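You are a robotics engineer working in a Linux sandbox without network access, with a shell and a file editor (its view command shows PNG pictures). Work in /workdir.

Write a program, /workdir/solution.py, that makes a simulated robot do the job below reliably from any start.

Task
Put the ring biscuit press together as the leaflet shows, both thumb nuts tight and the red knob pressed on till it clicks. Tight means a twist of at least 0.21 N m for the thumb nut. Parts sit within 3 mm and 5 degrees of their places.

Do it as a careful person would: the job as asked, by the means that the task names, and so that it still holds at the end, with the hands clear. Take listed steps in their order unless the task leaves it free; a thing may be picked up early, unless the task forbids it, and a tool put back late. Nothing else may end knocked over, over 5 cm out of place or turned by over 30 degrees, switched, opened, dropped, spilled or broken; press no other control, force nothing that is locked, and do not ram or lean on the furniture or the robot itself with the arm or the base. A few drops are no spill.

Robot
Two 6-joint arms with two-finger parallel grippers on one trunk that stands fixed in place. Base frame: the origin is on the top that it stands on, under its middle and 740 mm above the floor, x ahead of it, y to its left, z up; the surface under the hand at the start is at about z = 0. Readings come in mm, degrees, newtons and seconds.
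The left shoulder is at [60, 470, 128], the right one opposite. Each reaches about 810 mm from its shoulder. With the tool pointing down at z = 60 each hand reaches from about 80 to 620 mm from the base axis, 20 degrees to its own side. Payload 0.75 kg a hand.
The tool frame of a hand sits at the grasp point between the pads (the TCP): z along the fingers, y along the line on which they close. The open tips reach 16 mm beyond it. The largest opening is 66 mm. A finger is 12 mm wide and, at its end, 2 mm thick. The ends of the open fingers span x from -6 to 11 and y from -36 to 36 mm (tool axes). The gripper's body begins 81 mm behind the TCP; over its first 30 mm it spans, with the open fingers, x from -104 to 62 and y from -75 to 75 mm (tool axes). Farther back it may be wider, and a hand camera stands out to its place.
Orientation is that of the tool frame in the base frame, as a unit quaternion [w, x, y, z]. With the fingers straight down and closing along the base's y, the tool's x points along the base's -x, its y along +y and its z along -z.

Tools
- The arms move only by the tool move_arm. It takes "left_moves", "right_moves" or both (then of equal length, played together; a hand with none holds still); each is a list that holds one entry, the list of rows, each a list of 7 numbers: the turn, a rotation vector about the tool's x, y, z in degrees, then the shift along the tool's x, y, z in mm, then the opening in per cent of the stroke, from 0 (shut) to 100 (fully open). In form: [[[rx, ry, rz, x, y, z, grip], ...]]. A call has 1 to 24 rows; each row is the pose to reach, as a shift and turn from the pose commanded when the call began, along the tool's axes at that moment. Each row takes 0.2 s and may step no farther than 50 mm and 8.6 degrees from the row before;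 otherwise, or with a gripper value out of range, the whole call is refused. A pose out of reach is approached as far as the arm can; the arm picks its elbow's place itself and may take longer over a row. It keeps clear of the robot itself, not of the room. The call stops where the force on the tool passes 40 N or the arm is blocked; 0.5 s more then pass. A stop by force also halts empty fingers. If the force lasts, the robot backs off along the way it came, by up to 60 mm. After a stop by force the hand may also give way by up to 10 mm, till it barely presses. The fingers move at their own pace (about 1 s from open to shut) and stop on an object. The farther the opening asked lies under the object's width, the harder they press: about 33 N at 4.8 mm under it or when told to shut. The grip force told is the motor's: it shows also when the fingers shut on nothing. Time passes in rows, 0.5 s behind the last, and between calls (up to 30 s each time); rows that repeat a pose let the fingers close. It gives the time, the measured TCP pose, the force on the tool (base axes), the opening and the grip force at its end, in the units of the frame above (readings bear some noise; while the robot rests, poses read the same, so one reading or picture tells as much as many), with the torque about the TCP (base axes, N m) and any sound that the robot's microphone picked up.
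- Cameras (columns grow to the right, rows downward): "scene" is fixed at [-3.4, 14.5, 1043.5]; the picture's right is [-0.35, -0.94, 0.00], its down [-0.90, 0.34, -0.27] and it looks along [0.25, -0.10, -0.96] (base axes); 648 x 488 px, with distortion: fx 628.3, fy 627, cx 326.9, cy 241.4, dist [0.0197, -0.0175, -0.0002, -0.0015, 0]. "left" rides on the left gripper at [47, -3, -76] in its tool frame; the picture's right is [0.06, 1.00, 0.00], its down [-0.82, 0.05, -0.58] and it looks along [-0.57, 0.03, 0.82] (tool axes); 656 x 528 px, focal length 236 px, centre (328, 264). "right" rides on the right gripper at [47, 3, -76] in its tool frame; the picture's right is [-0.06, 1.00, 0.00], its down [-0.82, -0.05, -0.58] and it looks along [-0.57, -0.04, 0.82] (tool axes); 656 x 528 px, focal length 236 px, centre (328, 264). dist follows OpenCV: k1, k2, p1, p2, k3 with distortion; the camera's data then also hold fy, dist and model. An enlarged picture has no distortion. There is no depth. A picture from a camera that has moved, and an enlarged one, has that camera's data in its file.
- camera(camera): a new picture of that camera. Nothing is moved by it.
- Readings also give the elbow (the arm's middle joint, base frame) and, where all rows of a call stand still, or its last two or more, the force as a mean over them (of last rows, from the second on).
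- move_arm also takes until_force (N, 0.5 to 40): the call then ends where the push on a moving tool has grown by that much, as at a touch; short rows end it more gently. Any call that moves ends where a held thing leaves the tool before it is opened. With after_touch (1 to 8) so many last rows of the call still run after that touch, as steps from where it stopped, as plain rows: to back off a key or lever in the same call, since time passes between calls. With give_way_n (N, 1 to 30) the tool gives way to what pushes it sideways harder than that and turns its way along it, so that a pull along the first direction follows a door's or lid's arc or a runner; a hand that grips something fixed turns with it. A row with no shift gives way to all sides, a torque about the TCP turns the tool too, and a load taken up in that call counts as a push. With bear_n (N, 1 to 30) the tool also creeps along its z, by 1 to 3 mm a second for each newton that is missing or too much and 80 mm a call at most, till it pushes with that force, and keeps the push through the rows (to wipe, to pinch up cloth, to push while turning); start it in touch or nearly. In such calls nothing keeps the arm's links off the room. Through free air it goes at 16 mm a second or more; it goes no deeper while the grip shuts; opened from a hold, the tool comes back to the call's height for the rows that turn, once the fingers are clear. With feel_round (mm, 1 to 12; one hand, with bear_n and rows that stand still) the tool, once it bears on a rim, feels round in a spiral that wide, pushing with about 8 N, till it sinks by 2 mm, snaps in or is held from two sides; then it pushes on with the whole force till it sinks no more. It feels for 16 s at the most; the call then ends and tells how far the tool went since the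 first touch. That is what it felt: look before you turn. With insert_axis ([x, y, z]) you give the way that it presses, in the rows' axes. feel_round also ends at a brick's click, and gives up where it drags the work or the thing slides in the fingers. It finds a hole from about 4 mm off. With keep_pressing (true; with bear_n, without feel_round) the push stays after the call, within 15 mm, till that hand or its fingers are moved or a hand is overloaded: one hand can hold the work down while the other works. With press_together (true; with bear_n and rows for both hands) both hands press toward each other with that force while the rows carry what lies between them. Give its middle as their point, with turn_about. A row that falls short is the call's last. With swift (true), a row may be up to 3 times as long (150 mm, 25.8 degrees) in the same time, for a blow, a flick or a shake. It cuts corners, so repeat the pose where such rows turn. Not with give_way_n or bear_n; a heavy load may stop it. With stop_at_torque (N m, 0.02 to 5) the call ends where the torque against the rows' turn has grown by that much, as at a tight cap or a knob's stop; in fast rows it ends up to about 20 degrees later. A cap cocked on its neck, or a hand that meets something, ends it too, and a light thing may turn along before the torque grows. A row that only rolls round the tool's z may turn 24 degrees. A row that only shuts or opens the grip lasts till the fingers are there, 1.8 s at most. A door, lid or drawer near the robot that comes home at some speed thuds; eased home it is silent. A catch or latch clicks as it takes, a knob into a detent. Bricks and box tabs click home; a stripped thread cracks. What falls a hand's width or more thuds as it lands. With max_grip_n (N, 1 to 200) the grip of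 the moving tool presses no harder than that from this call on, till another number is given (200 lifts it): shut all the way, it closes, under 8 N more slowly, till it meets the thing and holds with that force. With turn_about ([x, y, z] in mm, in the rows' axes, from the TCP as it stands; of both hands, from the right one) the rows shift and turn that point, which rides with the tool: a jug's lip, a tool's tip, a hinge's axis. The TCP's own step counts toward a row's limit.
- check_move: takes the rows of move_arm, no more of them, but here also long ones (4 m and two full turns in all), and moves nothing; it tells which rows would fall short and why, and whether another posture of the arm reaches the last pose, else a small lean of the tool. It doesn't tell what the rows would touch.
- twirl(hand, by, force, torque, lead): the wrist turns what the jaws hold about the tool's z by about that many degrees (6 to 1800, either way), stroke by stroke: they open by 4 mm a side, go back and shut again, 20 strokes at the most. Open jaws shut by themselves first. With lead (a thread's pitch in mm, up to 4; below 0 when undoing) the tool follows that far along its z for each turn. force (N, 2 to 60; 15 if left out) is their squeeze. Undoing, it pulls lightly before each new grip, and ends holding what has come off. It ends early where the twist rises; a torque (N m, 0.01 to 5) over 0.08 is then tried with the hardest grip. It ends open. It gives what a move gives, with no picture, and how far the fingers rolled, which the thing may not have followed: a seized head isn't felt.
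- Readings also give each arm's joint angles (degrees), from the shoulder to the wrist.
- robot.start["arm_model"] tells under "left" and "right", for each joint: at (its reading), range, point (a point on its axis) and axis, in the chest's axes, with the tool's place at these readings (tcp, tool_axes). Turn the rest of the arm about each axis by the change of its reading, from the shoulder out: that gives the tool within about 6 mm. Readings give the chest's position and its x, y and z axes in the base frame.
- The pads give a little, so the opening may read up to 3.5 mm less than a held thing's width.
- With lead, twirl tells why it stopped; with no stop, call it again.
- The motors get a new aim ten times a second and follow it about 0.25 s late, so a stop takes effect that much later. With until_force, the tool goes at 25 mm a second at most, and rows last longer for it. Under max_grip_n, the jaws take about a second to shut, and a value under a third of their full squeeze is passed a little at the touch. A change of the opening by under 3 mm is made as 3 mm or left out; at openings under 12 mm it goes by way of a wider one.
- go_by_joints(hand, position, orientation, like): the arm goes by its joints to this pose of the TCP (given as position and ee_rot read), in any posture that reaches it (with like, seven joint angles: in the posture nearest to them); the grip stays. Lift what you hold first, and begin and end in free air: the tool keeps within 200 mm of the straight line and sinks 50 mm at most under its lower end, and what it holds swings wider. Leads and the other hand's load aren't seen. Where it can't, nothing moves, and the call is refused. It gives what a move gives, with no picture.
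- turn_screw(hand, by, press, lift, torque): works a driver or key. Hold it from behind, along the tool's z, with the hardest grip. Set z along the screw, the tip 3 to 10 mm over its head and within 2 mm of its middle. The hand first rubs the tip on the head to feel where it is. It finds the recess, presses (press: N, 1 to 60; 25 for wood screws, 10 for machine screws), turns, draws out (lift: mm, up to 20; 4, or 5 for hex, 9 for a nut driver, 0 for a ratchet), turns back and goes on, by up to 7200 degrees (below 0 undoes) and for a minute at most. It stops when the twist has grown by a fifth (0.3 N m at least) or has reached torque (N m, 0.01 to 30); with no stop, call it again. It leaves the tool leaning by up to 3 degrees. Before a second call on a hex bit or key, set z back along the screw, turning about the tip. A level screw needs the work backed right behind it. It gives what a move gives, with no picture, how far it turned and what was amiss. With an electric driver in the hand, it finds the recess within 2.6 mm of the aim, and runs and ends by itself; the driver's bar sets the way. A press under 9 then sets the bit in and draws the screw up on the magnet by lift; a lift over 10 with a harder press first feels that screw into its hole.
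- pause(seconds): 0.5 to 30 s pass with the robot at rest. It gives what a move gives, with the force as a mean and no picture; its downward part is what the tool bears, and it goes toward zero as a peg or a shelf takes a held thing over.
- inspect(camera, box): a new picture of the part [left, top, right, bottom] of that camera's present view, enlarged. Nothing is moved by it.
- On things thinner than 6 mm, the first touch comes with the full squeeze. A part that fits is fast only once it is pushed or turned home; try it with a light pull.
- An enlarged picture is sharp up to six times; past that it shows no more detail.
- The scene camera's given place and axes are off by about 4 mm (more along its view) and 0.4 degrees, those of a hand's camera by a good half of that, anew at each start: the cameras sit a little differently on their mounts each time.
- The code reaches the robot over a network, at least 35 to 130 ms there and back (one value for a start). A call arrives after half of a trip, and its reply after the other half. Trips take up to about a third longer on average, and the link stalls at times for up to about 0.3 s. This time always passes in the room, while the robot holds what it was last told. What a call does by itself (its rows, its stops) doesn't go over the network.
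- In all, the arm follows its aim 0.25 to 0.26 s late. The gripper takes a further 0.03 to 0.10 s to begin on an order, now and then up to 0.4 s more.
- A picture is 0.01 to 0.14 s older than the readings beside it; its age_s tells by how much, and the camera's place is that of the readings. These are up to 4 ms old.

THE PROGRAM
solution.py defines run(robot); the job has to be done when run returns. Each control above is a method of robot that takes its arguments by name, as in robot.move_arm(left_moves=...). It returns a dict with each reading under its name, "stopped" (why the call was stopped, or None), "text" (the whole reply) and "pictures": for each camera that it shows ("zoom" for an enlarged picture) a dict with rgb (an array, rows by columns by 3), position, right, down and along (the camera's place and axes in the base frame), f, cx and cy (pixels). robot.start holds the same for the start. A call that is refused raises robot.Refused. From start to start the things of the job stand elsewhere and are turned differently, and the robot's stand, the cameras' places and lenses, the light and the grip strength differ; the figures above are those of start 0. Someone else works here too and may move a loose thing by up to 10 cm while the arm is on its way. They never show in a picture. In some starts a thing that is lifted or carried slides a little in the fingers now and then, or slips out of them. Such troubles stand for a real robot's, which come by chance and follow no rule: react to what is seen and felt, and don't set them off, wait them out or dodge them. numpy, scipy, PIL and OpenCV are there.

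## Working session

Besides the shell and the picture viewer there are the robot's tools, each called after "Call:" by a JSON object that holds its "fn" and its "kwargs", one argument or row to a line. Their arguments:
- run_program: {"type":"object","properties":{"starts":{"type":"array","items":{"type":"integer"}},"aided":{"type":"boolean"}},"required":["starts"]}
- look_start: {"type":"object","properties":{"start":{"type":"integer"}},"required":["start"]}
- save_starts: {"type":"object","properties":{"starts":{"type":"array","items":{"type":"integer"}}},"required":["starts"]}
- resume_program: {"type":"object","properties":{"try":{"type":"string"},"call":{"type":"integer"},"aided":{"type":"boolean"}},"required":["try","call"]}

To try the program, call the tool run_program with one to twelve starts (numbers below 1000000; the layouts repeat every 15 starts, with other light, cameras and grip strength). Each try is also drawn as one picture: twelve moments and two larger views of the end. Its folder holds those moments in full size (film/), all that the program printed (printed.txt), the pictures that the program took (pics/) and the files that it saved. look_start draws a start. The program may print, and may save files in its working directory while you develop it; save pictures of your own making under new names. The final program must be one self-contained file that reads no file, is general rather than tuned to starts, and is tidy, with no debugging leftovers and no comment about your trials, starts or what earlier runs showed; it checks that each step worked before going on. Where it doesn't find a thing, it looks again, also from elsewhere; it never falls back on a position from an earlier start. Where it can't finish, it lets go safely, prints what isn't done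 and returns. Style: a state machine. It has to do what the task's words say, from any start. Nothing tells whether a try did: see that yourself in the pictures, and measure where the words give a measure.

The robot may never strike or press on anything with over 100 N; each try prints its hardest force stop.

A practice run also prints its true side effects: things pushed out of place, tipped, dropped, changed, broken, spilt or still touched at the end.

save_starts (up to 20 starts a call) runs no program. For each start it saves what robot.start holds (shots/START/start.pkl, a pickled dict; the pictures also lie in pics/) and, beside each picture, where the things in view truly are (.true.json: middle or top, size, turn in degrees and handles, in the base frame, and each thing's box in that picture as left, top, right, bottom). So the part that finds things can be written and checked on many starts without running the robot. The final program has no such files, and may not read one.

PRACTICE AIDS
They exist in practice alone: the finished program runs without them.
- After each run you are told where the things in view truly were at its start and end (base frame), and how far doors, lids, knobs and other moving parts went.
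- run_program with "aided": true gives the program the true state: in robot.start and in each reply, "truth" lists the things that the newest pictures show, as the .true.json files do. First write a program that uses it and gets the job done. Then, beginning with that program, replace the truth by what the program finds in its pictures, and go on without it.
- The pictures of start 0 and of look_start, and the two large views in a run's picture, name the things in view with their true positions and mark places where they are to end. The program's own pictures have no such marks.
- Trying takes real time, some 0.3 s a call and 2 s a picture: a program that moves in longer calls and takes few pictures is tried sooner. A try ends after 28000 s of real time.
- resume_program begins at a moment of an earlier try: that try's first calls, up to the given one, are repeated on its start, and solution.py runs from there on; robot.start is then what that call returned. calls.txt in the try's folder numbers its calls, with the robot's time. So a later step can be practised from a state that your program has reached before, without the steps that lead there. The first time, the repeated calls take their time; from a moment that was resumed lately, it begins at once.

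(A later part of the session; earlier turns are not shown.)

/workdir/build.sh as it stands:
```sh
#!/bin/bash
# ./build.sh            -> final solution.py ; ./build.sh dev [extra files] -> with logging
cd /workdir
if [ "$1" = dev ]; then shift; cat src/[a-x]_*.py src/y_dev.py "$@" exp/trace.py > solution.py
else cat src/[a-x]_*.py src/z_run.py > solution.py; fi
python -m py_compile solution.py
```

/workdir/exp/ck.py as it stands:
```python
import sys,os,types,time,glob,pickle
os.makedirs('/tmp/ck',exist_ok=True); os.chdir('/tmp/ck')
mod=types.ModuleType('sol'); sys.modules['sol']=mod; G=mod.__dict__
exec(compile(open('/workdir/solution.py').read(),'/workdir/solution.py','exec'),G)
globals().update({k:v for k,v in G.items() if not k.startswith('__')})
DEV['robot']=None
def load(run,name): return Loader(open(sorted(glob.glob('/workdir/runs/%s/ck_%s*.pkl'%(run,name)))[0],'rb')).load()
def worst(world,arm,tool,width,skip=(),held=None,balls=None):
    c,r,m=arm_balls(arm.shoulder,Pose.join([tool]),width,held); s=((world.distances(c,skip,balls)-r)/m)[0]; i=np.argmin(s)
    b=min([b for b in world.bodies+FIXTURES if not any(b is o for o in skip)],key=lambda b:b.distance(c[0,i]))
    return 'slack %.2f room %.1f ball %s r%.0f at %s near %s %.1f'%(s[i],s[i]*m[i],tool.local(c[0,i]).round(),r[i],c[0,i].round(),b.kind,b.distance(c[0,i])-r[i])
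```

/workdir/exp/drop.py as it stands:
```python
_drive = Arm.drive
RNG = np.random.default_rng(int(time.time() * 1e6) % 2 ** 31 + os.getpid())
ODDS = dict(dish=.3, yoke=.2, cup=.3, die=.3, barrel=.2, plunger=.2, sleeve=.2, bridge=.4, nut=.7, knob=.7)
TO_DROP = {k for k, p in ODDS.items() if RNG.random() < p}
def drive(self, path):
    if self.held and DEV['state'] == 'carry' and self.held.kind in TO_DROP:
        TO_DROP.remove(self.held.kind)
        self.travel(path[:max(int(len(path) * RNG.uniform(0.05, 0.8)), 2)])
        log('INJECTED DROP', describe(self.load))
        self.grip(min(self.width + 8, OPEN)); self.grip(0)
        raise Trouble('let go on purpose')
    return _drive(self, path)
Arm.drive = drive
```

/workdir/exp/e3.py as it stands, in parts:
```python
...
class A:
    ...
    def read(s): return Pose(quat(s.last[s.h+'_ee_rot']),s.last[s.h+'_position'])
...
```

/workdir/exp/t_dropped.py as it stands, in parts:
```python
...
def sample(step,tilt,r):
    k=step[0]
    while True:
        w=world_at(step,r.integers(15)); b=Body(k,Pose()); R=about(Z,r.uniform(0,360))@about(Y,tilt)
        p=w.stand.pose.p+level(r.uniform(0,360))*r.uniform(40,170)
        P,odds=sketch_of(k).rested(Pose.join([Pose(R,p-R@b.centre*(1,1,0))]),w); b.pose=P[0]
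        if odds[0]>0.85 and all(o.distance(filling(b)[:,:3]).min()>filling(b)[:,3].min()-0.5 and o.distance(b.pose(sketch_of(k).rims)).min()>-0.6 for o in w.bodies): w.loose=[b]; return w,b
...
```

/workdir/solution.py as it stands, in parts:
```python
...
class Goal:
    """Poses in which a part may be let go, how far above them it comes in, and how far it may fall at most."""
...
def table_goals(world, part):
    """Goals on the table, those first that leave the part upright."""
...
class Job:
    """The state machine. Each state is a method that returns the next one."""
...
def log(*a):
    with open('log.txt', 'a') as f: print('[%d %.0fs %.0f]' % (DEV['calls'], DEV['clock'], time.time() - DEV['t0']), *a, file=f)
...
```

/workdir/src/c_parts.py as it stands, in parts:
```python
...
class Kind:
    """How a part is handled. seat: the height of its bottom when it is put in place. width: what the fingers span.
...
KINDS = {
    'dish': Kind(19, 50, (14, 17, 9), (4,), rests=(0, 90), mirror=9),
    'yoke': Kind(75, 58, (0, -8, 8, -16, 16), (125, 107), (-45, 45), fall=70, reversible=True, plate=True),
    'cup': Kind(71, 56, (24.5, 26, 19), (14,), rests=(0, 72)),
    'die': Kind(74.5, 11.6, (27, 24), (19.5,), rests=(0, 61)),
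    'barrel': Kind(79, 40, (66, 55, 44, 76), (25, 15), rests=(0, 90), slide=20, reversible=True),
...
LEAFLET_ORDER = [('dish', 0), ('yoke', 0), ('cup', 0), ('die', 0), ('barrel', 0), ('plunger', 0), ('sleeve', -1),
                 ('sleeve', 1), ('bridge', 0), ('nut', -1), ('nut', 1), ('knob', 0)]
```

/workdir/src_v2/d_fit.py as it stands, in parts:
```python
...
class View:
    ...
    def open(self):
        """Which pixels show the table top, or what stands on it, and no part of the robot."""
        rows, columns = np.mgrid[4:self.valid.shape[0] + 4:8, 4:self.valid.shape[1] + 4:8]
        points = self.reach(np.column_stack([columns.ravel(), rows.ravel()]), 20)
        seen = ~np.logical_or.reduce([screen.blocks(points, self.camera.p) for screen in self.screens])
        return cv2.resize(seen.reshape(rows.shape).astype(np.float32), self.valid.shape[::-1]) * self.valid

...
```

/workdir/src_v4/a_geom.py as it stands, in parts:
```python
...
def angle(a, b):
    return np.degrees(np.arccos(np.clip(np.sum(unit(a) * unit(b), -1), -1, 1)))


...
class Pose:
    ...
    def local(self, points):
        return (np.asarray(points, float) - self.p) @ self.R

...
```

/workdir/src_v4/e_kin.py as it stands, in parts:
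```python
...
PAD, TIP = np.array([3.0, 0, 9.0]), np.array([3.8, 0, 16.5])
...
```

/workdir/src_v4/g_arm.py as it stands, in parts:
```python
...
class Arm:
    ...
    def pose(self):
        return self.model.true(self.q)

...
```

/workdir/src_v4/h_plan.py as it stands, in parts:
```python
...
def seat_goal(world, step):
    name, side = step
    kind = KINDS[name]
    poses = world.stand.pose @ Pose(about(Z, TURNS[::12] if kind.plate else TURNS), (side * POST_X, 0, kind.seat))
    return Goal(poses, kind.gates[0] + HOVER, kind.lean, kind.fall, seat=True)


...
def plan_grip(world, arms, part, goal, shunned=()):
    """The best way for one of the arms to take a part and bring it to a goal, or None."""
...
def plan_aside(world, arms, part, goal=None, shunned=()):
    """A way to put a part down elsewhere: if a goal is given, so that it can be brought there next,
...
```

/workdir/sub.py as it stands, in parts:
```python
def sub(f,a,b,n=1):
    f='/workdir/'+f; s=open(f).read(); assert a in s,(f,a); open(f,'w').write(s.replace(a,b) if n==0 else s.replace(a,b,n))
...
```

```bash
cd /workdir && export OMP_NUM_THREADS=1 OPENBLAS_NUM_THREADS=1 && ls /tmp/nut1000.pkl && cat > exp/t_cup.py <<'E'
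src=open('/workdir/exp/t_dropped.py').read().split("if __name__")[0]; exec(src)
step=('cup',0)
for holds in ((24.5,26,19),(24.5,26,19,12.5)):
  KINDS['cup'].holds=holds; r=np.random.default_rng(1)
  for i in range(5):
    w,b=sample(step,180,r); t=time.time(); out=[]
    for k in range(3):
        goal=seat_goal(w,step)
        g=plan_grip(w,arms,b,goal) or plan_aside(w,arms,b,goal)
        if not g: out.append('none'); break
        out.append('%s %s pad %s lean %.0f -> tilt %.0f cost %.1f'%(g.arm.side,'SEAT' if g.goal.seat else 'aside',g.in_hand.local(PAD).round(1),angle(g.in_hand.axis,-Z),angle(g.target.axis,Z),g.cost))
        if g.goal.seat: break
        b.pose=g.target
    print(holds,np.abs(w.stand.pose.local(b.middle)).round(),out,'%.0fs'%(time.time()-t),flush=True)
E
timeout 560 python exp/t_cup.py
```

```text
/tmp/nut1000.pkl
(24.5, 26, 19) [ 71. 130.  12.] ['none'] 49s
(24.5, 26, 19) [137.  11.  12.] ['none'] 46s
(24.5, 26, 19) [ 9. 99. 12.] ['none'] 51s
(24.5, 26, 19) [61. 87. 12.] ['none'] 40s
(24.5, 26, 19) [  3. 124.  12.] ['none'] 35s
(24.5, 26, 19, 12.5) [102. 176.  25.] ['left aside pad [ 0.   0.  12.5] lean 135 -> tilt 72 cost 8.1', 'left SEAT pad [-0.   0.  24.5] lean 60 -> tilt 0 cost 1.2'] 20s
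(24.5, 26, 19, 12.5) [140. 167.  25.] ['left aside pad [ 0.   0.  12.5] lean 135 -> tilt 72 cost 9.3', 'left SEAT pad [ 0.  0. 26.] lean 52 -> tilt 0 cost 1.3'] 22s
(24.5, 26, 19, 12.5) [ 98. 163.  25.] ['left aside pad [ 0.   0.  12.5] lean 135 -> tilt 72 cost 8.5', 'left SEAT pad [ 0.   0.  24.5] lean 52 -> tilt 0 cost 1.8'] 24s
(24.5, 26, 19, 12.5) [139. 310.  25.] ['right aside pad [ 0.   0.  12.5] lean 135 -> tilt 72 cost 8.7', 'right SEAT pad [ 0.  0. 26.] lean 45 -> tilt 0 cost 1.0'] 18s
(24.5, 26, 19, 12.5) [297. 164.  26.] ['right aside pad [ 2.4  0.  10.7] lean 128 -> tilt 72 cost 12.6', 'right SEAT pad [ 0.  0. 26.] lean 52 -> tilt 0 cost 1.3'] 18s
```

```bash
cd /workdir && export OMP_NUM_THREADS=1 OPENBLAS_NUM_THREADS=1 && python - <<'E'
from sub import *
sub('src/c_parts.py',"Kind(71, 56, (24.5, 26, 19), (14,)","Kind(71, 56, (24.5, 26, 19, 12.5), (14,)")
E
cat exp/trace.py; cat > exp/flip.py <<'E'
FLIP = dict(on=RNG.random() < 0.3)
_choose0 = Job.choose
def choose(self):
    if FLIP['on'] and len(self.done) == 2:
        self.step = LEAFLET_ORDER[2]
        cups = [b for b in self.world.loose if b.kind == 'cup']; FLIP['n'] = FLIP.get('n', 0) + 1
        if cups and FLIP['n'] < 7:
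            TO_DROP.discard('cup'); tilt = angle(cups[0].pose.axis, Z)
            if tilt > 150:
                FLIP['on'] = False; log('INJECTED FLIP done'); return self.survey
            rests, KINDS['cup'].rests = KINDS['cup'].rests, (72,) if tilt < 30 else (180,)
            grip = plan_aside(self.world, self.rig.arms, cups[0]); KINDS['cup'].rests = rests
            log('INJECTED FLIP from tilt %.0f' % tilt, bool(grip))
            if grip:
                self.grip, self.arm = grip, grip.arm; return self.reach
        FLIP['on'] = False
    return _choose0(self)
Job.choose = choose
E
sed -i 's/^ODDS = .*/ODDS = dict(dish=.25, yoke=.15, cup=.25, die=.25, barrel=.2, plunger=.2, sleeve=.2, bridge=.2, nut=.4, knob=.4)/' exp/drop.py
./build.sh dev exp/drop.py exp/flip.py; sed 's/RNG.random() < 0.3)/True)/' solution.py | sed 's/^TO_DROP = .*/TO_DROP = set()/' > /tmp/flipsol.py; MOCKS=/tmp/flipsol.py MOCKD=a timeout 500 python exp/mock.py 7 6 2>&1 | tail -8;  grep -E "INJECT|plan cup" /tmp/mocka/log.txt | cut -c1-160 | tail
```

```text
CHECKPOINTS = ('choose', 'carry', 'reach_nut', 'press_knob', 'tighten', 'recover', 'survey', 'align')
for _n in 'rise survey audit back_out search choose tick_off reach inspect_part grasp lift check_hold carry set_aside put_down align insert verify reach_nut spin tighten check_nut press_knob recover abandon finish'.split(): traced(_n)
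def run(robot):
    DEV['robot'] = robot
    try:
        if 'RESUME' in globals():
            job = Loader(open(RESUME, 'rb')).load(); DEV['calls'] = int(os.path.basename(RESUME).split('_')[1])
            job.rise = getattr(job, globals().get('RESUME_AT') or os.path.basename(RESUME)[:-4].split('_', 2)[2])
        else: job = Job(robot)
        job.run()
    except Exception:
        log(traceback.format_exc()); print(traceback.format_exc()[-600:])
    log('END cpu %.0f' % time.process_time())
A nut is tight: the twist was read as 0.30 N m.
A nut is tight: the twist was read as 0.30 N m.
The press is put together.
start 7 sim 595 pics 112 calls 391 cpu 56 done 12
A nut is tight: the twist was read as 0.30 N m.
A nut is tight: the twist was read as 0.30 N m.
The press is put together.
start 6 sim 596 pics 108 calls 392 cpu 29 done 12
[72 88s 7] INJECTED FLIP from tilt 0 True
[72 88s 7]   plan cup [ 247. -240.   20.] tilt 0 right ASIDE tilt 72 cost 0.2 pad [-0.   0.  24.5] lean 23 pick q [ 64.  -5. 138. -32.  41.  87.] put q [ 74.  2
[87 108s 37] INJECTED FLIP from tilt 72 False
[87 108s 38]   plan cup [ 120. -265.   25.] tilt 72 right seat cost 1.0 pad [ 0.  0. 26.] lean 45 pick q [ 74.   8. 124.  -0.  75.  -1.] put q [ 78.  35.  73. -
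[73 88s 63]   plan cup [ 247. -190.   20.] tilt 0 right seat cost 1.8 pad [ 0.  0. 26.] lean 45 pick q [  31.   10.  130.   58.   57. -130.] put q [ 79.  45.  5
```

```bash
cd /workdir && export OMP_NUM_THREADS=1 OPENBLAS_NUM_THREADS=1 && cat > exp/flip.py <<'E'
FLIP = dict(on=RNG.random() < 0.3)
_choose0 = Job.choose
def flip_goal(world, cup, tilt):
    rests, KINDS['cup'].rests = KINDS['cup'].rests, (tilt,)
    goal = next(table_goals(world, cup)); KINDS['cup'].rests = rests
    return goal
def choose(self):
    if FLIP['on'] and len(self.done) == 2:
        self.step = LEAFLET_ORDER[2]; world, arms = self.world, self.rig.arms
        cups = [b for b in world.loose if b.kind == 'cup']; FLIP['n'] = FLIP.get('n', 0) + 1
        if cups and FLIP['n'] < 7:
            cup = cups[0]; TO_DROP.discard('cup'); tilt = angle(cup.pose.axis, Z); grip = None; start = cup.pose
            if tilt > 150:
                FLIP['on'] = False; log('INJECTED FLIP done'); return self.survey
            if tilt < 30:
                goal = flip_goal(world, cup, 72)
                for i in range(0, 24, 2):
                    grip = plan_grip(world, arms, cup, Goal(goal.poses[[i, i + 24]], 40.0))
                    if grip:
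                        cup.pose = grip.target; onward = plan_grip(world, arms, cup, flip_goal(world, cup, 180)); cup.pose = start
                        if onward: break
                    grip = None
            else: grip = plan_grip(world, arms, cup, flip_goal(world, cup, 180))
            log('INJECTED FLIP from tilt %.0f' % tilt, bool(grip))
            if grip:
                self.grip, self.arm = grip, grip.arm; return self.reach
        FLIP['on'] = False
    return _choose0(self)
Job.choose = choose
E
./build.sh dev exp/drop.py exp/flip.py; sed 's/RNG.random() < 0.3)/True)/' solution.py | sed 's/^TO_DROP = .*/TO_DROP = set()/' > /tmp/flipsol.py; rm /tmp/mocka/log.txt; MOCKS=/tmp/flipsol.py MOCKD=a timeout 500 python exp/mock.py 7 6 2>&1 | tail -8;  grep -E "INJECT|plan cup" /tmp/mocka/log.txt | cut -c1-160 | tail -20
```

```text
A nut is tight: the twist was read as 0.30 N m.
A nut is tight: the twist was read as 0.30 N m.
The press is put together.
start 7 sim 654 pics 139 calls 445 cpu 71 done 12
A nut is tight: the twist was read as 0.30 N m.
A nut is tight: the twist was read as 0.30 N m.
The press is put together.
start 6 sim 596 pics 108 calls 392 cpu 27 done 12
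[72 88s 17] INJECTED FLIP from tilt 0 True
[72 88s 17]   plan cup [ 247. -240.   20.] tilt 0 right ASIDE tilt 72 cost 0.6 pad [-0.   0.  24.5] lean 38 pick q [ 75.  -3. 143. -57.  45. 118.] put q [ 47.  
[87 108s 28] INJECTED FLIP from tilt 72 True
[87 108s 28]   plan cup [ 120. -265.   25.] tilt 72 right ASIDE tilt 180 cost 8.1 pad [ 0.   0.  12.5] lean 135 pick q [117.  19. 138. -46.  80. 146.] put q [ 7
[104 134s 29] INJECTED FLIP done
[126 145s 49]   plan cup [ 120. -265.   12.] tilt 180 right ASIDE tilt 72 cost 8.1 pad [ 0.   0.  12.5] lean 135 pick q [ 73.  22. 117.   0.  86.   0.] put q [1
[142 169s 51]   plan cup [ 120. -265.   25.] tilt 72 right seat cost 1.4 pad [-0.   0.  24.5] lean 60 pick q [ 58.  -5. 138.  14.  61.  86.] put q [ 81.  37.  7
[73 88s 77]   plan cup [ 247. -190.   20.] tilt 0 right seat cost 1.8 pad [ 0.  0. 26.] lean 45 pick q [  31.   10.  130.   58.   57. -130.] put q [ 79.  45.  5
```

Call:
{"fn": "run_program", "kwargs": {
  "starts": [130,131,132,133,134,135,136,137,138,139,140,141],
  "aided": true
}}

```text
start 130: the program ran to its end; ended at 1227 s after 691 calls; force stops 0; side effects: none; picture: runs/034_start130/film.png
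truly, at the start (base frame, mm): press stand middle [317.0, 51.0, 100.0], turned -91.0 degrees; catch dish middle [243.0, -109.0, 17.0], turned -91.0 degrees; wide yoke middle [213.0, 355.0, 13.0], turned -93.0 degrees; die cup middle [241.0, -189.0, 20.0], turned -91.0 degrees; ring die middle [238.0, -298.0, 21.0], turned 179.0 degrees; dough barrel middle [323.0, -131.0, 52.0], turned 139.0 degrees; plunger middle [507.0, -201.0, 12.0], turned 80.0 degrees; spacer sleeve middle [359.0, 406.0, 51.0], turned -93.0 degrees; spacer sleeve middle [355.0, 346.0, 51.0], turned -93.0 degrees; narrow bridge middle [290.0, 350.0, 14.0], turned -93.0 degrees; thumb nut middle [271.0, 238.0, 16.0], turned -41.0 degrees; thumb nut middle [398.0, 226.0, 14.0], turned -91.0 degrees; palm knob middle [429.0, -63.0, 16.0], turned -25.0 degrees; draining board middle [301.0, -181.0, 8.0], turned -91.0 degrees; press leaflet middle [579.0, 84.0, 133.0], turned -89.0 degrees; peg board middle [280.0, 336.0, 14.0], turned -93.0 degrees
truly, at the end (base frame, mm): press stand middle [317.0, 51.0, 100.0], turned -91.0 degrees; catch dish middle [318.0, 51.0, 28.0], turned -50.0 degrees; wide yoke middle [317.0, 51.0, 80.0], turned 89.0 degrees; die cup middle [317.0, 51.0, 83.0], turned 154.0 degrees; dough barrel middle [317.0, 51.0, 124.0], turned 140.0 degrees; plunger middle [317.0, 51.0, 169.0], turned 105.0 degrees; spacer sleeve middle [318.0, 113.0, 127.0], turned -125.0 degrees; spacer sleeve middle [316.0, -12.0, 127.0], turned 44.0 degrees; narrow bridge middle [317.0, 51.0, 176.0], turned 89.0 degrees; thumb nut middle [318.0, 113.0, 190.0], turned -15.0 degrees; thumb nut middle [316.0, -11.0, 190.0], turned -160.0 degrees; palm knob middle [317.0, 50.0, 237.0], turned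 -49.0 degrees; tea towel middle [320.0, -477.0, 22.0], its own corners [[342.0, -392.0, 1.0], [265.0, -500.0, 1.0], [273.0, -562.0, 15.0], [410.0, -421.0, 1.0]], 23% lying open; peg board middle [285.0, 336.0, 14.0], turned -93.0 degrees; draining board middle [301.0, -181.0, 8.0], turned -91.0 degrees
Trouble at the die: let go on purpose
Trouble at the sleeve: let go on purpose
Trouble at the bridge: let go on purpose
Trouble at the nut: let go on purpose
A nut is tight: the twist was read as 0.39 N m.
A nut is tight: the twist was read as 0.44 N m.
Trouble at the knob: let go on purpose
The press is put together.

start 131: the program ran to its end; ended at 1043 s after 577 calls; force stops 0; side effects: none; picture: runs/034_start131/film.png
truly, at the start (base frame, mm): press stand middle [261.0, 42.0, 100.0], turned -85.0 degrees; catch dish middle [197.0, -160.0, 17.0], turned -90.0 degrees; wide yoke middle [159.0, 249.0, 13.0], turned -124.0 degrees; die cup middle [197.0, -240.0, 20.0], turned -90.0 degrees; ring die middle [185.0, -351.0, 20.0], turned -49.0 degrees; dough barrel middle [354.0, -197.0, 52.0], turned 10.0 degrees; plunger middle [315.0, -136.0, 72.0], turned 20.0 degrees; spacer sleeve middle [332.0, 345.0, 51.0], turned -90.0 degrees; spacer sleeve middle [332.0, 285.0, 51.0], turned -90.0 degrees; narrow bridge middle [269.0, 386.0, 13.0], turned -91.0 degrees; thumb nut middle [376.0, 191.0, 11.0], turned 104.0 degrees; thumb nut middle [377.0, 361.0, 9.0], turned -130.0 degrees; palm knob middle [267.0, -321.0, 24.0], turned 124.0 degrees; press leaflet middle [527.0, 20.0, 133.0], turned -90.0 degrees; draining board middle [257.0, -230.0, 8.0], turned -90.0 degrees; peg board middle [257.0, 270.0, 14.0], turned -90.0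 degrees
truly, at the end (base frame, mm): press stand middle [261.0, 42.0, 100.0], turned -85.0 degrees; catch dish middle [261.0, 43.0, 28.0], turned -67.0 degrees; wide yoke middle [261.0, 42.0, 80.0], turned -85.0 degrees; die cup middle [260.0, 41.0, 83.0], turned 168.0 degrees; dough barrel middle [260.0, 41.0, 124.0], turned 25.0 degrees; plunger middle [260.0, 41.0, 169.0], turned 26.0 degrees; spacer sleeve middle [256.0, 103.0, 127.0], turned -103.0 degrees; spacer sleeve middle [266.0, -20.0, 127.0], turned -114.0 degrees; narrow bridge middle [261.0, 42.0, 176.0], turned 94.0 degrees; thumb nut middle [266.0, -20.0, 190.0], turned 150.0 degrees; thumb nut middle [256.0, 104.0, 190.0], turned 148.0 degrees; palm knob middle [260.0, 41.0, 237.0], turned 124.0 degrees; tea towel middle [270.0, -527.0, 22.0], its own corners [[292.0, -442.0, 1.0], [215.0, -550.0, 1.0], [223.0, -612.0, 15.0], [360.0, -471.0, 1.0]], 23% lying open; peg board middle [257.0, 270.0, 14.0], turned -90.0 degrees; draining board middle [257.0, -230.0, 8.0], turned -90.0 degrees
Trouble at the die: let go on purpose
Trouble at the barrel: let go on purpose
Trouble at the bridge: the bridge did not come up
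A nut is tight: the twist was read as 0.48 N m.
A nut is tight: the twist was read as 0.41 N m.
The press is put together.

start 132: the program ran to its end; ended at 1110 s after 628 calls; force stops 0; side effects: none; picture: runs/034_start132/film.png
truly, at the start (base frame, mm): press stand middle [266.0, 14.0, 100.0], turned -89.0 degrees; catch dish middle [195.0, -160.0, 17.0], turned -90.0 degrees; wide yoke middle [136.0, 285.0, 12.0], turned 111.0 degrees; die cup middle [196.0, -240.0, 20.0], turned -90.0 degrees; ring die middle [196.0, -310.0, 23.0], turned -90.0 degrees; dough barrel middle [298.0, -125.0, 52.0], turned -35.0 degrees; plunger middle [363.0, -270.0, 72.0], turned 149.0 degrees; spacer sleeve middle [332.0, 345.0, 51.0], turned -90.0 degrees; spacer sleeve middle [332.0, 285.0, 51.0], turned -90.0 degrees; narrow bridge middle [267.0, 285.0, 14.0], turned -90.0 degrees; thumb nut middle [225.0, 174.0, 16.0], turned -139.0 degrees; thumb nut middle [374.0, 178.0, 12.0], turned -22.0 degrees; palm knob middle [266.0, -306.0, 24.0], turned -3.0 degrees; press leaflet middle [527.0, 20.0, 133.0], turned -90.0 degrees; draining board middle [255.0, -229.0, 8.0], turned -90.0 degrees; peg board middle [257.0, 270.0, 14.0], turned -90.0 degrees
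truly, at the end (base frame, mm): press stand middle [267.0, 19.0, 100.0], turned -88.0 degrees; catch dish middle [268.0, 19.0, 28.0], turned -66.0 degrees; wide yoke middle [268.0, 19.0, 80.0], turned -88.0 degrees; die cup middle [267.0, 19.0, 83.0], turned 161.0 degrees; dough barrel middle [267.0, 19.0, 124.0], turned -17.0 degrees; plunger middle [268.0, 19.0, 169.0], turned 178.0 degrees; spacer sleeve middle [266.0, 80.0, 127.0], turned -121.0 degrees; spacer sleeve middle [269.0, -43.0, 127.0], turned -24.0 degrees; narrow bridge middle [268.0, 19.0, 176.0], turned -88.0 degrees; thumb nut middle [269.0, -43.0, 190.0], turned 0.0 degrees; thumb nut middle [266.0, 81.0, 190.0], turned -154.0 degrees; palm knob middle [268.0, 19.0, 237.0], turned 85.0 degrees; tea towel middle [270.0, -527.0, 22.0], its own corners [[292.0, -442.0, 1.0], [215.0, -550.0, 1.0], [223.0, -612.0, 15.0], [360.0, -471.0, 1.0]], 23% lying open; peg board middle [257.0, 270.0, 14.0], turned -90.0 degrees; draining board middle [255.0, -229.0, 8.0], turned -90.0 degrees
Trouble at the nut: let go on purpose
A nut is tight: the twist was read as 0.47 N m.
Trouble at the nut: the hand lost its hold on it: None
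A nut is tight: the twist was read as 0.40 N m.
Trouble at the knob: let go on purpose
The press is put together.

start 133: the program ran to its end; ended at 1122 s after 617 calls; force stops 0; side effects: none; picture: runs/034_start133/film.png
truly, at the start (base frame, mm): press stand middle [358.0, 72.0, 100.0], turned 161.0 degrees; catch dish middle [153.0, -101.0, 9.0], turned 39.0 degrees; wide yoke middle [239.0, 416.0, 13.0], turned -81.0 degrees; die cup middle [247.0, -190.0, 20.0], turned -90.0 degrees; ring die middle [240.0, -315.0, 15.0], turned 45.0 degrees; dough barrel middle [465.0, -71.0, 42.0], turned -149.0 degrees; plunger middle [408.0, -180.0, 72.0], turned -108.0 degrees; spacer sleeve middle [379.0, 394.0, 51.0], turned -91.0 degrees; spacer sleeve middle [378.0, 334.0, 51.0], turned -91.0 degrees; narrow bridge middle [322.0, 308.0, 14.0], turned -87.0 degrees; thumb nut middle [233.0, 223.0, 16.0], turned 51.0 degrees; thumb nut middle [407.0, 280.0, 16.0], turned 46.0 degrees; palm knob middle [411.0, -284.0, 24.0], turned 70.0 degrees; draining board middle [307.0, -180.0, 8.0], turned -90.0 degrees; press leaflet middle [578.0, 70.0, 133.0], turned -90.0 degrees; peg board middle [303.0, 320.0, 14.0], turned -91.0 degrees
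truly, at the end (base frame, mm): press stand middle [359.0, 73.0, 100.0], turned 162.0 degrees; catch dish middle [360.0, 73.0, 28.0], turned 92.0 degrees; wide yoke middle [358.0, 73.0, 80.0], turned -18.0 degrees; die cup middle [358.0, 73.0, 83.0], turned -20.0 degrees; dough barrel middle [358.0, 73.0, 124.0], turned -84.0 degrees; plunger middle [359.0, 73.0, 169.0], turned -110.0 degrees; spacer sleeve middle [418.0, 54.0, 127.0], turned -137.0 degrees; spacer sleeve middle [300.0, 92.0, 127.0], turned -118.0 degrees; narrow bridge middle [359.0, 73.0, 176.0], turned -18.0 degrees; thumb nut middle [300.0, 92.0, 190.0], turned 0.0 degrees; thumb nut middle [418.0, 54.0, 190.0], turned -32.0 degrees; palm knob middle [359.0, 74.0, 237.0], turned 144.0 degrees; tea towel middle [320.0, -477.0, 22.0], its own corners [[342.0, -392.0, 1.0], [265.0, -500.0, 1.0], [273.0, -562.0, 15.0], [410.0, -421.0, 1.0]], 23% lying open; peg board middle [303.0, 321.0, 14.0], turned -91.0 degrees; draining board middle [307.0, -180.0, 8.0], turned -90.0 degrees
Trouble at the yoke: the left arm: stopped in row 24 (left hand): the held thing left the tool; the commanded pose is now the measured one
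Trouble at the cup: let go on purpose
Trouble at the plunger: let go on purpose
A nut is tight: the twist was read as 0.56 N m.
A nut is tight: the twist was read as 0.49 N m.
The press is put together.

start 134: the program ran to its end; ended at 1033 s after 561 calls; force stops 0; side effects: none; picture: runs/034_start134/film.png
truly, at the start (base frame, mm): press stand middle [307.0, 20.0, 100.0], turned -90.0 degrees; catch dish middle [247.0, -160.0, 17.0], turned -90.0 degrees; wide yoke middle [224.0, 318.0, 13.0], turned 93.0 degrees; die cup middle [247.0, -240.0, 20.0], turned -90.0 degrees; ring die middle [244.0, -367.0, 15.0], turned -158.0 degrees; dough barrel middle [361.0, -123.0, 52.0], turned -44.0 degrees; plunger middle [408.0, -326.0, 72.0], turned 51.0 degrees; spacer sleeve middle [372.0, 327.0, 51.0], turned -95.0 degrees; spacer sleeve middle [368.0, 267.0, 51.0], turned -95.0 degrees; narrow bridge middle [303.0, 272.0, 14.0], turned -95.0 degrees; thumb nut middle [378.0, 206.0, 16.0], turned 103.0 degrees; thumb nut middle [430.0, 152.0, 8.0], turned 141.0 degrees; palm knob middle [456.0, -230.0, 21.0], turned 37.0 degrees; draining board middle [307.0, -230.0, 8.0], turned -90.0 degrees; press leaflet middle [577.0, 20.0, 133.0], turned -90.0 degrees; peg board middle [292.0, 258.0, 14.0], turned -95.0 degrees
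truly, at the end (base frame, mm): press stand middle [307.0, 20.0, 100.0], turned -90.0 degrees; catch dish middle [307.0, 19.0, 28.0], turned -73.0 degrees; wide yoke middle [307.0, 20.0, 80.0], turned -90.0 degrees; die cup middle [307.0, 21.0, 83.0], turned -164.0 degrees; dough barrel middle [307.0, 21.0, 124.0], turned -1.0 degrees; plunger middle [308.0, 21.0, 169.0], turned 96.0 degrees; spacer sleeve middle [307.0, -42.0, 127.0], turned -60.0 degrees; spacer sleeve middle [307.0, 82.0, 127.0], turned -122.0 degrees; narrow bridge middle [307.0, 20.0, 176.0], turned -90.0 degrees; thumb nut middle [307.0, 82.0, 190.0], turned 43.0 degrees; thumb nut middle [307.0, -42.0, 190.0], turned 105.0 degrees; palm knob middle [308.0, 21.0, 237.0], turned 157.0 degrees; tea towel middle [320.0, -527.0, 22.0], its own corners [[342.0, -442.0, 1.0], [265.0, -550.0, 1.0], [273.0, -612.0, 15.0], [410.0, -471.0, 1.0]], 23% lying open; peg board middle [291.0, 258.0, 14.0], turned -95.0 degrees; draining board middle [307.0, -230.0, 8.0], turned -90.0 degrees
Trouble at the nut: let go on purpose
A nut is tight: the twist was read as 0.34 N m.
A nut is tight: the twist was read as 0.40 N m.
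The press is put together.

start 135: the program ran to its end; ended at 1291 s after 734 calls; force stops 0; side effects: none; picture: runs/034_start135/film.png
truly, at the start (base frame, mm): press stand middle [353.0, -17.0, 100.0], turned -3.0 degrees; catch dish middle [232.0, -221.0, 17.0], turned -88.0 degrees; wide yoke middle [213.0, 261.0, 13.0], turned -80.0 degrees; die cup middle [235.0, -301.0, 20.0], turned -88.0 degrees; ring die middle [238.0, -371.0, 23.0], turned -88.0 degrees; dough barrel middle [403.0, -260.0, 52.0], turned 73.0 degrees; plunger middle [371.0, -97.0, 23.0], turned -6.0 degrees; spacer sleeve middle [364.0, 267.0, 51.0], turned -89.0 degrees; spacer sleeve middle [365.0, 207.0, 51.0], turned -89.0 degrees; narrow bridge middle [300.0, 206.0, 14.0], turned -89.0 degrees; thumb nut middle [431.0, 219.0, 8.0], turned -6.0 degrees; thumb nut middle [395.0, 108.0, 16.0], turned 163.0 degrees; palm knob middle [391.0, -370.0, 24.0], turned -174.0 degrees; peg board middle [290.0, 191.0, 14.0], turned -89.0 degrees; press leaflet middle [577.0, -30.0, 133.0], turned -90.0 degrees; draining board middle [295.0, -288.0, 8.0], turned -88.0 degrees
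truly, at the end (base frame, mm): press stand middle [354.0, -18.0, 100.0], turned -3.0 degrees; catch dish middle [354.0, -17.0, 28.0], turned 6.0 degrees; wide yoke middle [354.0, -17.0, 80.0], turned 177.0 degrees; die cup middle [355.0, -16.0, 82.0], turned -23.0 degrees; dough barrel middle [354.0, -16.0, 124.0], turned -127.0 degrees; plunger middle [354.0, -17.0, 169.0], turned 121.0 degrees; spacer sleeve middle [292.0, -14.0, 127.0], turned -100.0 degrees; spacer sleeve middle [416.0, -21.0, 127.0], turned -69.0 degrees; narrow bridge middle [354.0, -17.0, 176.0], turned -3.0 degrees; thumb nut middle [292.0, -14.0, 190.0], turned -139.0 degrees; thumb nut middle [416.0, -21.0, 190.0], turned 115.0 degrees; palm knob middle [355.0, -17.0, 237.0], turned -116.0 degrees; tea towel middle [320.0, -577.0, 22.0], its own corners [[342.0, -492.0, 1.0], [265.0, -600.0, 1.0], [273.0, -662.0, 15.0], [410.0, -521.0, 1.0]], 23% lying open; draining board middle [294.0, -289.0, 8.0], turned -88.0 degrees; peg board middle [290.0, 191.0, 14.0], turned -89.0 degrees
Trouble at the dish: the right arm: stopped in row 6 (right hand): the held thing left the tool; the commanded pose is now the measured one
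Trouble at the cup: let go on purpose
Trouble at the cup: the cup did not come up
Trouble at the barrel: the barrel did not come up
A nut is tight: the twist was read as 0.33 N m.
A nut is tight: the twist was read as 0.35 N m.
Trouble at the knob: let go on purpose
The press is put together.

start 136: the program ran to its end; ended at 1328 s after 673 calls; force stops 0; side effects: none; picture: runs/034_start136/film.png
truly, at the start (base frame, mm): press stand middle [257.0, -44.0, 100.0], turned -89.0 degrees; catch dish middle [161.0, -202.0, 17.0], turned 75.0 degrees; wide yoke middle [135.0, 232.0, 11.0], turned 104.0 degrees; die cup middle [188.0, -290.0, 20.0], turned -87.0 degrees; ring die middle [191.0, -360.0, 23.0], turned -87.0 degrees; dough barrel middle [345.0, -284.0, 52.0], turned -178.0 degrees; plunger middle [420.0, -185.0, 49.0], turned 88.0 degrees; spacer sleeve middle [332.0, 295.0, 51.0], turned -90.0 degrees; spacer sleeve middle [332.0, 235.0, 51.0], turned -90.0 degrees; narrow bridge middle [249.0, 224.0, 14.0], turned -88.0 degrees; thumb nut middle [381.0, 197.0, 8.0], turned -101.0 degrees; thumb nut middle [373.0, 96.0, 8.0], turned 105.0 degrees; palm knob middle [270.0, -358.0, 24.0], turned -132.0 degrees; press leaflet middle [531.0, -28.0, 133.0], turned -91.0 degrees; tea towel middle [270.0, -577.0, 22.0], its own corners [[292.0, -492.0, 1.0], [215.0, -600.0, 1.0], [223.0, -662.0, 15.0], [360.0, -521.0, 1.0]], 23% lying open; peg board middle [257.0, 220.0, 14.0], turned -90.0 degrees
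truly, at the end (base frame, mm): press stand middle [257.0, -44.0, 100.0], turned -89.0 degrees; catch dish middle [257.0, -43.0, 28.0], turned 126.0 degrees; wide yoke middle [257.0, -44.0, 80.0], turned -88.0 degrees; die cup middle [257.0, -43.0, 83.0], turned -95.0 degrees; dough barrel middle [258.0, -43.0, 124.0], turned -145.0 degrees; plunger middle [258.0, -43.0, 169.0], turned 66.0 degrees; spacer sleeve middle [258.0, -106.0, 127.0], turned -160.0 degrees; spacer sleeve middle [255.0, 18.0, 127.0], turned -124.0 degrees; narrow bridge middle [258.0, -44.0, 176.0], turned -89.0 degrees; thumb nut middle [258.0, -106.0, 190.0], turned 32.0 degrees; thumb nut middle [256.0, 18.0, 190.0], turned 52.0 degrees; palm knob middle [258.0, -43.0, 237.0], turned -129.0 degrees; tea towel middle [270.0, -577.0, 21.0], its own corners [[292.0, -492.0, 1.0], [215.0, -600.0, 1.0], [223.0, -662.0, 15.0], [360.0, -520.0, 1.0]], 23% lying open; draining board middle [247.0, -276.0, 8.0], turned -87.0 degrees; peg board middle [257.0, 220.0, 14.0], turned -90.0 degrees
Trouble at the dish: let go on purpose
Trouble at the cup: the cup did not come up
Trouble at the die: let go on purpose
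Trouble at the barrel: let go on purpose
A nut is tight: the twist was read as 0.40 N m.
A nut is tight: the twist was read as 0.39 N m.
The press is put together.

start 137: the program ran to its end; ended at 1469 s after 757 calls; force stops 0; side effects: none; picture: runs/034_start137/film.png
truly, at the start (base frame, mm): press stand middle [310.0, -1.0, 100.0], turned -42.0 degrees; catch dish middle [64.0, -160.0, 9.0], turned 71.0 degrees; wide yoke middle [180.0, 209.0, 13.0], turned 92.0 degrees; die cup middle [197.0, -240.0, 20.0], turned -90.0 degrees; ring die middle [197.0, -310.0, 23.0], turned -90.0 degrees; dough barrel middle [353.0, -146.0, 52.0], turned 155.0 degrees; plunger middle [293.0, -246.0, 72.0], turned -61.0 degrees; spacer sleeve middle [332.0, 345.0, 51.0], turned -90.0 degrees; spacer sleeve middle [332.0, 285.0, 51.0], turned -90.0 degrees; narrow bridge middle [267.0, 285.0, 14.0], turned -90.0 degrees; thumb nut middle [275.0, 167.0, 16.0], turned 23.0 degrees; thumb nut middle [362.0, 170.0, 16.0], turned -31.0 degrees; palm knob middle [432.0, -235.0, 16.0], turned 93.0 degrees; draining board middle [257.0, -230.0, 8.0], turned -90.0 degrees; press leaflet middle [527.0, 20.0, 133.0], turned -90.0 degrees; peg board middle [257.0, 270.0, 14.0], turned -90.0 degrees
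truly, at the end (base frame, mm): press stand middle [310.0, -1.0, 100.0], turned -42.0 degrees; catch dish middle [310.0, -1.0, 28.0], turned 106.0 degrees; wide yoke middle [310.0, -2.0, 80.0], turned -42.0 degrees; die cup middle [310.0, -1.0, 83.0], turned -146.0 degrees; ring die middle [310.0, -1.0, 90.0], turned -80.0 degrees; dough barrel middle [310.0, 0.0, 124.0], turned -160.0 degrees; plunger middle [310.0, 0.0, 169.0], turned -77.0 degrees; spacer sleeve middle [264.0, 40.0, 127.0], turned -105.0 degrees; spacer sleeve middle [356.0, -43.0, 127.0], turned 168.0 degrees; narrow bridge middle [310.0, -1.0, 176.0], turned -42.0 degrees; thumb nut middle [356.0, -43.0, 190.0], turned -57.0 degrees; thumb nut middle [264.0, 40.0, 190.0], turned 66.0 degrees; palm knob middle [310.0, -1.0, 237.0], turned 120.0 degrees; tea towel middle [270.0, -527.0, 22.0], its own corners [[292.0, -442.0, 1.0], [215.0, -550.0, 1.0], [223.0, -612.0, 15.0], [360.0, -471.0, 1.0]], 23% lying open; peg board middle [256.0, 270.0, 14.0], turned -90.0 degrees; draining board middle [257.0, -230.0, 8.0], turned -90.0 degrees
Trouble at the cup: the right arm: stopped in row 15 (right hand): the held thing left the tool; the commanded pose is now the measured one
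Trouble at the die: let go on purpose
Trouble at the barrel: the barrel did not come up
Trouble at the sleeve: let go on purpose
Trouble at the nut: let go on purpose
A nut is tight: the twist was read as 0.47 N m.
Trouble at the nut: the nut did not come up
A nut is tight: the twist was read as 0.41 N m.
The press is put together.

start 138: the program ran to its end; ended at 1076 s after 596 calls; force stops 0; side effects: none; picture: runs/034_start138/film.png
truly, at the start (base frame, mm): press stand middle [312.0, 37.0, 100.0], turned 177.0 degrees; catch dish middle [197.0, -160.0, 17.0], turned -90.0 degrees; wide yoke middle [136.0, 306.0, 13.0], turned 28.0 degrees; die cup middle [197.0, -240.0, 20.0], turned -90.0 degrees; ring die middle [197.0, -310.0, 23.0], turned -90.0 degrees; dough barrel middle [420.0, -242.0, 20.0], turned 92.0 degrees; plunger middle [307.0, -174.0, 72.0], turned 71.0 degrees; spacer sleeve middle [324.0, 331.0, 51.0], turned -97.0 degrees; spacer sleeve middle [317.0, 271.0, 51.0], turned -97.0 degrees; narrow bridge middle [252.0, 279.0, 14.0], turned -97.0 degrees; thumb nut middle [386.0, 201.0, 8.0], turned -22.0 degrees; thumb nut middle [361.0, 265.0, 9.0], turned -31.0 degrees; palm knob middle [391.0, -172.0, 19.0], turned -177.0 degrees; press leaflet middle [532.0, 29.0, 133.0], turned -90.0 degrees; draining board middle [257.0, -230.0, 8.0], turned -90.0 degrees; peg board middle [240.0, 266.0, 14.0], turned -97.0 degrees
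truly, at the end (base frame, mm): press stand middle [312.0, 37.0, 100.0], turned 177.0 degrees; catch dish middle [312.0, 38.0, 28.0], turned -39.0 degrees; wide yoke middle [312.0, 37.0, 80.0], turned -3.0 degrees; die cup middle [311.0, 36.0, 83.0], turned -122.0 degrees; dough barrel middle [312.0, 37.0, 124.0], turned 24.0 degrees; plunger middle [312.0, 37.0, 169.0], turned 67.0 degrees; spacer sleeve middle [374.0, 33.0, 127.0], turned -142.0 degrees; spacer sleeve middle [250.0, 40.0, 127.0], turned -34.0 degrees; narrow bridge middle [312.0, 37.0, 176.0], turned -3.0 degrees; thumb nut middle [250.0, 41.0, 190.0], turned -157.0 degrees; thumb nut middle [374.0, 34.0, 190.0], turned -30.0 degrees; palm knob middle [313.0, 37.0, 237.0], turned 55.0 degrees; tea towel middle [270.0, -527.0, 22.0], its own corners [[292.0, -442.0, 1.0], [215.0, -550.0, 1.0], [223.0, -612.0, 15.0], [360.0, -471.0, 1.0]], 23% lying open; peg board middle [239.0, 265.0, 14.0], turned -97.0 degrees; draining board middle [257.0, -230.0, 8.0], turned -90.0 degrees
Trouble at the dish: let go on purpose
Trouble at the sleeve: let go on purpose
A nut is tight: the twist was read as 0.41 N m.
Trouble at the nut: the left arm: stopped in row 5 (left hand): the held thing left the tool; the commanded pose is now the measured one
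A nut is tight: the twist was read as 0.37 N m.
Trouble at the knob: let go on purpose
The press is put together.

start 139: the program ran to its end; ended at 1009 s after 527 calls; force stops 0; side effects: none; picture: runs/034_start139/film.png
truly, at the start (base frame, mm): press stand middle [257.0, -30.0, 100.0], turned -90.0 degrees; catch dish middle [193.0, -214.0, 17.0], turned -93.0 degrees; wide yoke middle [152.0, 243.0, 13.0], turned -55.0 degrees; die cup middle [188.0, -294.0, 20.0], turned -93.0 degrees; ring die middle [184.0, -363.0, 23.0], turned -93.0 degrees; dough barrel middle [279.0, -470.0, 21.0], turned 174.0 degrees; plunger middle [350.0, -282.0, 72.0], turned 137.0 degrees; spacer sleeve middle [328.0, 329.0, 51.0], turned -88.0 degrees; spacer sleeve middle [331.0, 269.0, 51.0], turned -88.0 degrees; narrow bridge middle [266.0, 266.0, 14.0], turned -88.0 degrees; thumb nut middle [375.0, 244.0, 12.0], turned 167.0 degrees; thumb nut middle [305.0, 133.0, 11.0], turned 147.0 degrees; palm knob middle [370.0, -373.0, 19.0], turned 39.0 degrees; peg board middle [257.0, 251.0, 14.0], turned -88.0 degrees; tea towel middle [270.0, -578.0, 20.0], its own corners [[292.0, -493.0, 1.0], [215.0, -600.0, 1.0], [223.0, -662.0, 15.0], [360.0, -521.0, 1.0]], 23% lying open; draining board middle [249.0, -287.0, 8.0], turned -93.0 degrees
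truly, at the end (base frame, mm): press stand middle [257.0, -30.0, 100.0], turned -90.0 degrees; catch dish middle [257.0, -29.0, 28.0], turned -92.0 degrees; wide yoke middle [257.0, -30.0, 80.0], turned 90.0 degrees; die cup middle [256.0, -30.0, 83.0], turned -63.0 degrees; dough barrel middle [257.0, -30.0, 124.0], turned 56.0 degrees; plunger middle [257.0, -30.0, 169.0], turned 167.0 degrees; spacer sleeve middle [257.0, 32.0, 127.0], turned -89.0 degrees; spacer sleeve middle [257.0, -92.0, 127.0], turned -144.0 degrees; narrow bridge middle [257.0, -29.0, 176.0], turned -90.0 degrees; thumb nut middle [257.0, 32.0, 190.0], turned 76.0 degrees; thumb nut middle [257.0, -92.0, 190.0], turned -158.0 degrees; palm knob middle [258.0, -30.0, 237.0], turned 118.0 degrees; tea towel middle [270.0, -578.0, 21.0], its own corners [[292.0, -493.0, 1.0], [215.0, -600.0, 1.0], [223.0, -662.0, 15.0], [360.0, -521.0, 1.0]], 23% lying open; draining board middle [249.0, -287.0, 8.0], turned -93.0 degrees; peg board middle [256.0, 252.0, 14.0], turned -87.0 degrees
Trouble at the cup: let go on purpose
Trouble at the die: let go on purpose
A nut is tight: the twist was read as 0.43 N m.
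A nut is tight: the twist was read as 0.47 N m.
The press is put together.

start 140: the program ran to its end; ended at 1159 s after 611 calls; force stops 0; side effects: none; picture: runs/034_start140/film.png
truly, at the start (base frame, mm): press stand middle [307.0, 62.0, 100.0], turned -90.0 degrees; catch dish middle [153.0, -106.0, 9.0], turned 97.0 degrees; wide yoke middle [285.0, 370.0, 13.0], turned 53.0 degrees; die cup middle [247.0, -190.0, 20.0], turned -90.0 degrees; ring die middle [247.0, -260.0, 23.0], turned -90.0 degrees; dough barrel middle [324.0, -109.0, 52.0], turned 140.0 degrees; plunger middle [310.0, -203.0, 72.0], turned 23.0 degrees; spacer sleeve middle [391.0, 387.0, 51.0], turned -101.0 degrees; spacer sleeve middle [380.0, 328.0, 51.0], turned -101.0 degrees; narrow bridge middle [247.0, 237.0, 14.0], turned 172.0 degrees; thumb nut middle [375.0, 278.0, 16.0], turned 79.0 degrees; thumb nut middle [353.0, 227.0, 16.0], turned 79.0 degrees; palm knob middle [457.0, -177.0, 21.0], turned -97.0 degrees; draining board middle [307.0, -180.0, 8.0], turned -90.0 degrees; press leaflet middle [581.0, 89.0, 133.0], turned -89.0 degrees; peg board middle [303.0, 328.0, 14.0], turned -101.0 degrees
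truly, at the end (base frame, mm): press stand middle [307.0, 62.0, 100.0], turned -90.0 degrees; catch dish middle [306.0, 63.0, 28.0], turned 76.0 degrees; wide yoke middle [307.0, 63.0, 80.0], turned -90.0 degrees; die cup middle [308.0, 63.0, 83.0], turned -22.0 degrees; dough barrel middle [307.0, 63.0, 124.0], turned 153.0 degrees; plunger middle [307.0, 62.0, 169.0], turned 20.0 degrees; spacer sleeve middle [307.0, 0.0, 127.0], turned -138.0 degrees; spacer sleeve middle [306.0, 124.0, 127.0], turned -130.0 degrees; narrow bridge middle [306.0, 63.0, 176.0], turned 90.0 degrees; thumb nut middle [307.0, 0.0, 190.0], turned 3.0 degrees; thumb nut middle [306.0, 124.0, 190.0], turned 88.0 degrees; palm knob middle [307.0, 62.0, 237.0], turned 6.0 degrees; tea towel middle [320.0, -477.0, 22.0], its own corners [[342.0, -392.0, 1.0], [265.0, -500.0, 1.0], [273.0, -562.0, 15.0], [410.0, -421.0, 1.0]], 23% lying open; peg board middle [305.0, 325.0, 14.0], turned -101.0 degrees; draining board middle [307.0, -180.0, 8.0], turned -90.0 degrees
Trouble at the nut: let go on purpose
A nut is tight: the twist was read as 0.37 N m.
A nut is tight: the twist was read as 0.46 N m.
The press is put together.

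start 141: the program ran to its end; ended at 1151 s after 654 calls; force stops 0; side effects: none; picture: runs/034_start141/film.png
truly, at the start (base frame, mm): press stand middle [307.0, 70.0, 100.0], turned -90.0 degrees; catch dish middle [247.0, -110.0, 17.0], turned -90.0 degrees; wide yoke middle [199.0, 231.0, 12.0], turned 164.0 degrees; die cup middle [247.0, -190.0, 20.0], turned -90.0 degrees; ring die middle [233.0, -316.0, 15.0], turned 4.0 degrees; dough barrel middle [398.0, -101.0, 52.0], turned -63.0 degrees; plunger middle [410.0, -193.0, 72.0], turned -171.0 degrees; spacer sleeve middle [382.0, 395.0, 51.0], turned -90.0 degrees; spacer sleeve middle [382.0, 335.0, 51.0], turned -90.0 degrees; narrow bridge middle [267.0, 444.0, 13.0], turned 70.0 degrees; thumb nut middle [245.0, 335.0, 16.0], turned 81.0 degrees; thumb nut middle [375.0, 230.0, 16.0], turned 90.0 degrees; palm knob middle [337.0, -180.0, 24.0], turned 90.0 degrees; draining board middle [307.0, -180.0, 8.0], turned -90.0 degrees; peg board middle [307.0, 320.0, 14.0], turned -90.0 degrees; press leaflet middle [576.0, 47.0, 133.0], turned -89.0 degrees
truly, at the end (base frame, mm): press stand middle [307.0, 70.0, 100.0], turned -90.0 degrees; catch dish middle [307.0, 70.0, 28.0], turned -68.0 degrees; wide yoke middle [307.0, 70.0, 80.0], turned 90.0 degrees; die cup middle [308.0, 69.0, 83.0], turned 97.0 degrees; ring die middle [224.0, -34.0, 12.0], turned -62.0 degrees; dough barrel middle [398.0, -101.0, 52.0], turned -63.0 degrees; plunger middle [410.0, -193.0, 72.0], turned -171.0 degrees; spacer sleeve middle [382.0, 395.0, 51.0], turned -90.0 degrees; spacer sleeve middle [382.0, 335.0, 51.0], turned -90.0 degrees; narrow bridge middle [267.0, 444.0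, 13.0], turned 70.0 degrees; thumb nut middle [245.0, 335.0, 16.0], turned 81.0 degrees; thumb nut middle [375.0, 230.0, 16.0], turned 90.0 degrees; palm knob middle [337.0, -180.0, 24.0], turned 90.0 degrees; tea towel middle [320.0, -477.0, 22.0], its own corners [[342.0, -392.0, 1.0], [265.0, -500.0, 1.0], [273.0, -562.0, 15.0], [410.0, -421.0, 1.0]], 23% lying open; peg board middle [307.0, 320.0, 14.0], turned -90.0 degrees; draining board middle [307.0, -180.0, 8.0], turned -90.0 degrees
Trouble at the die: let go on purpose
No way to take the die is seen: it is looked for again from close by.
No way to take the die is seen: it is looked for again from close by.
Trouble at the die: the die is not where it seemed to be
Trouble at the die: the die is not where it seemed to be
Trouble at the die: the die is not where it seemed to be
Trouble at the die: it is not found, or not to be had
Trouble at the die: it is not found, or not to be had
Trouble at the die: it is not found, or not to be had
Not done: die, barrel, plunger, sleeve, sleeve, bridge, nut, nut, knob.
```

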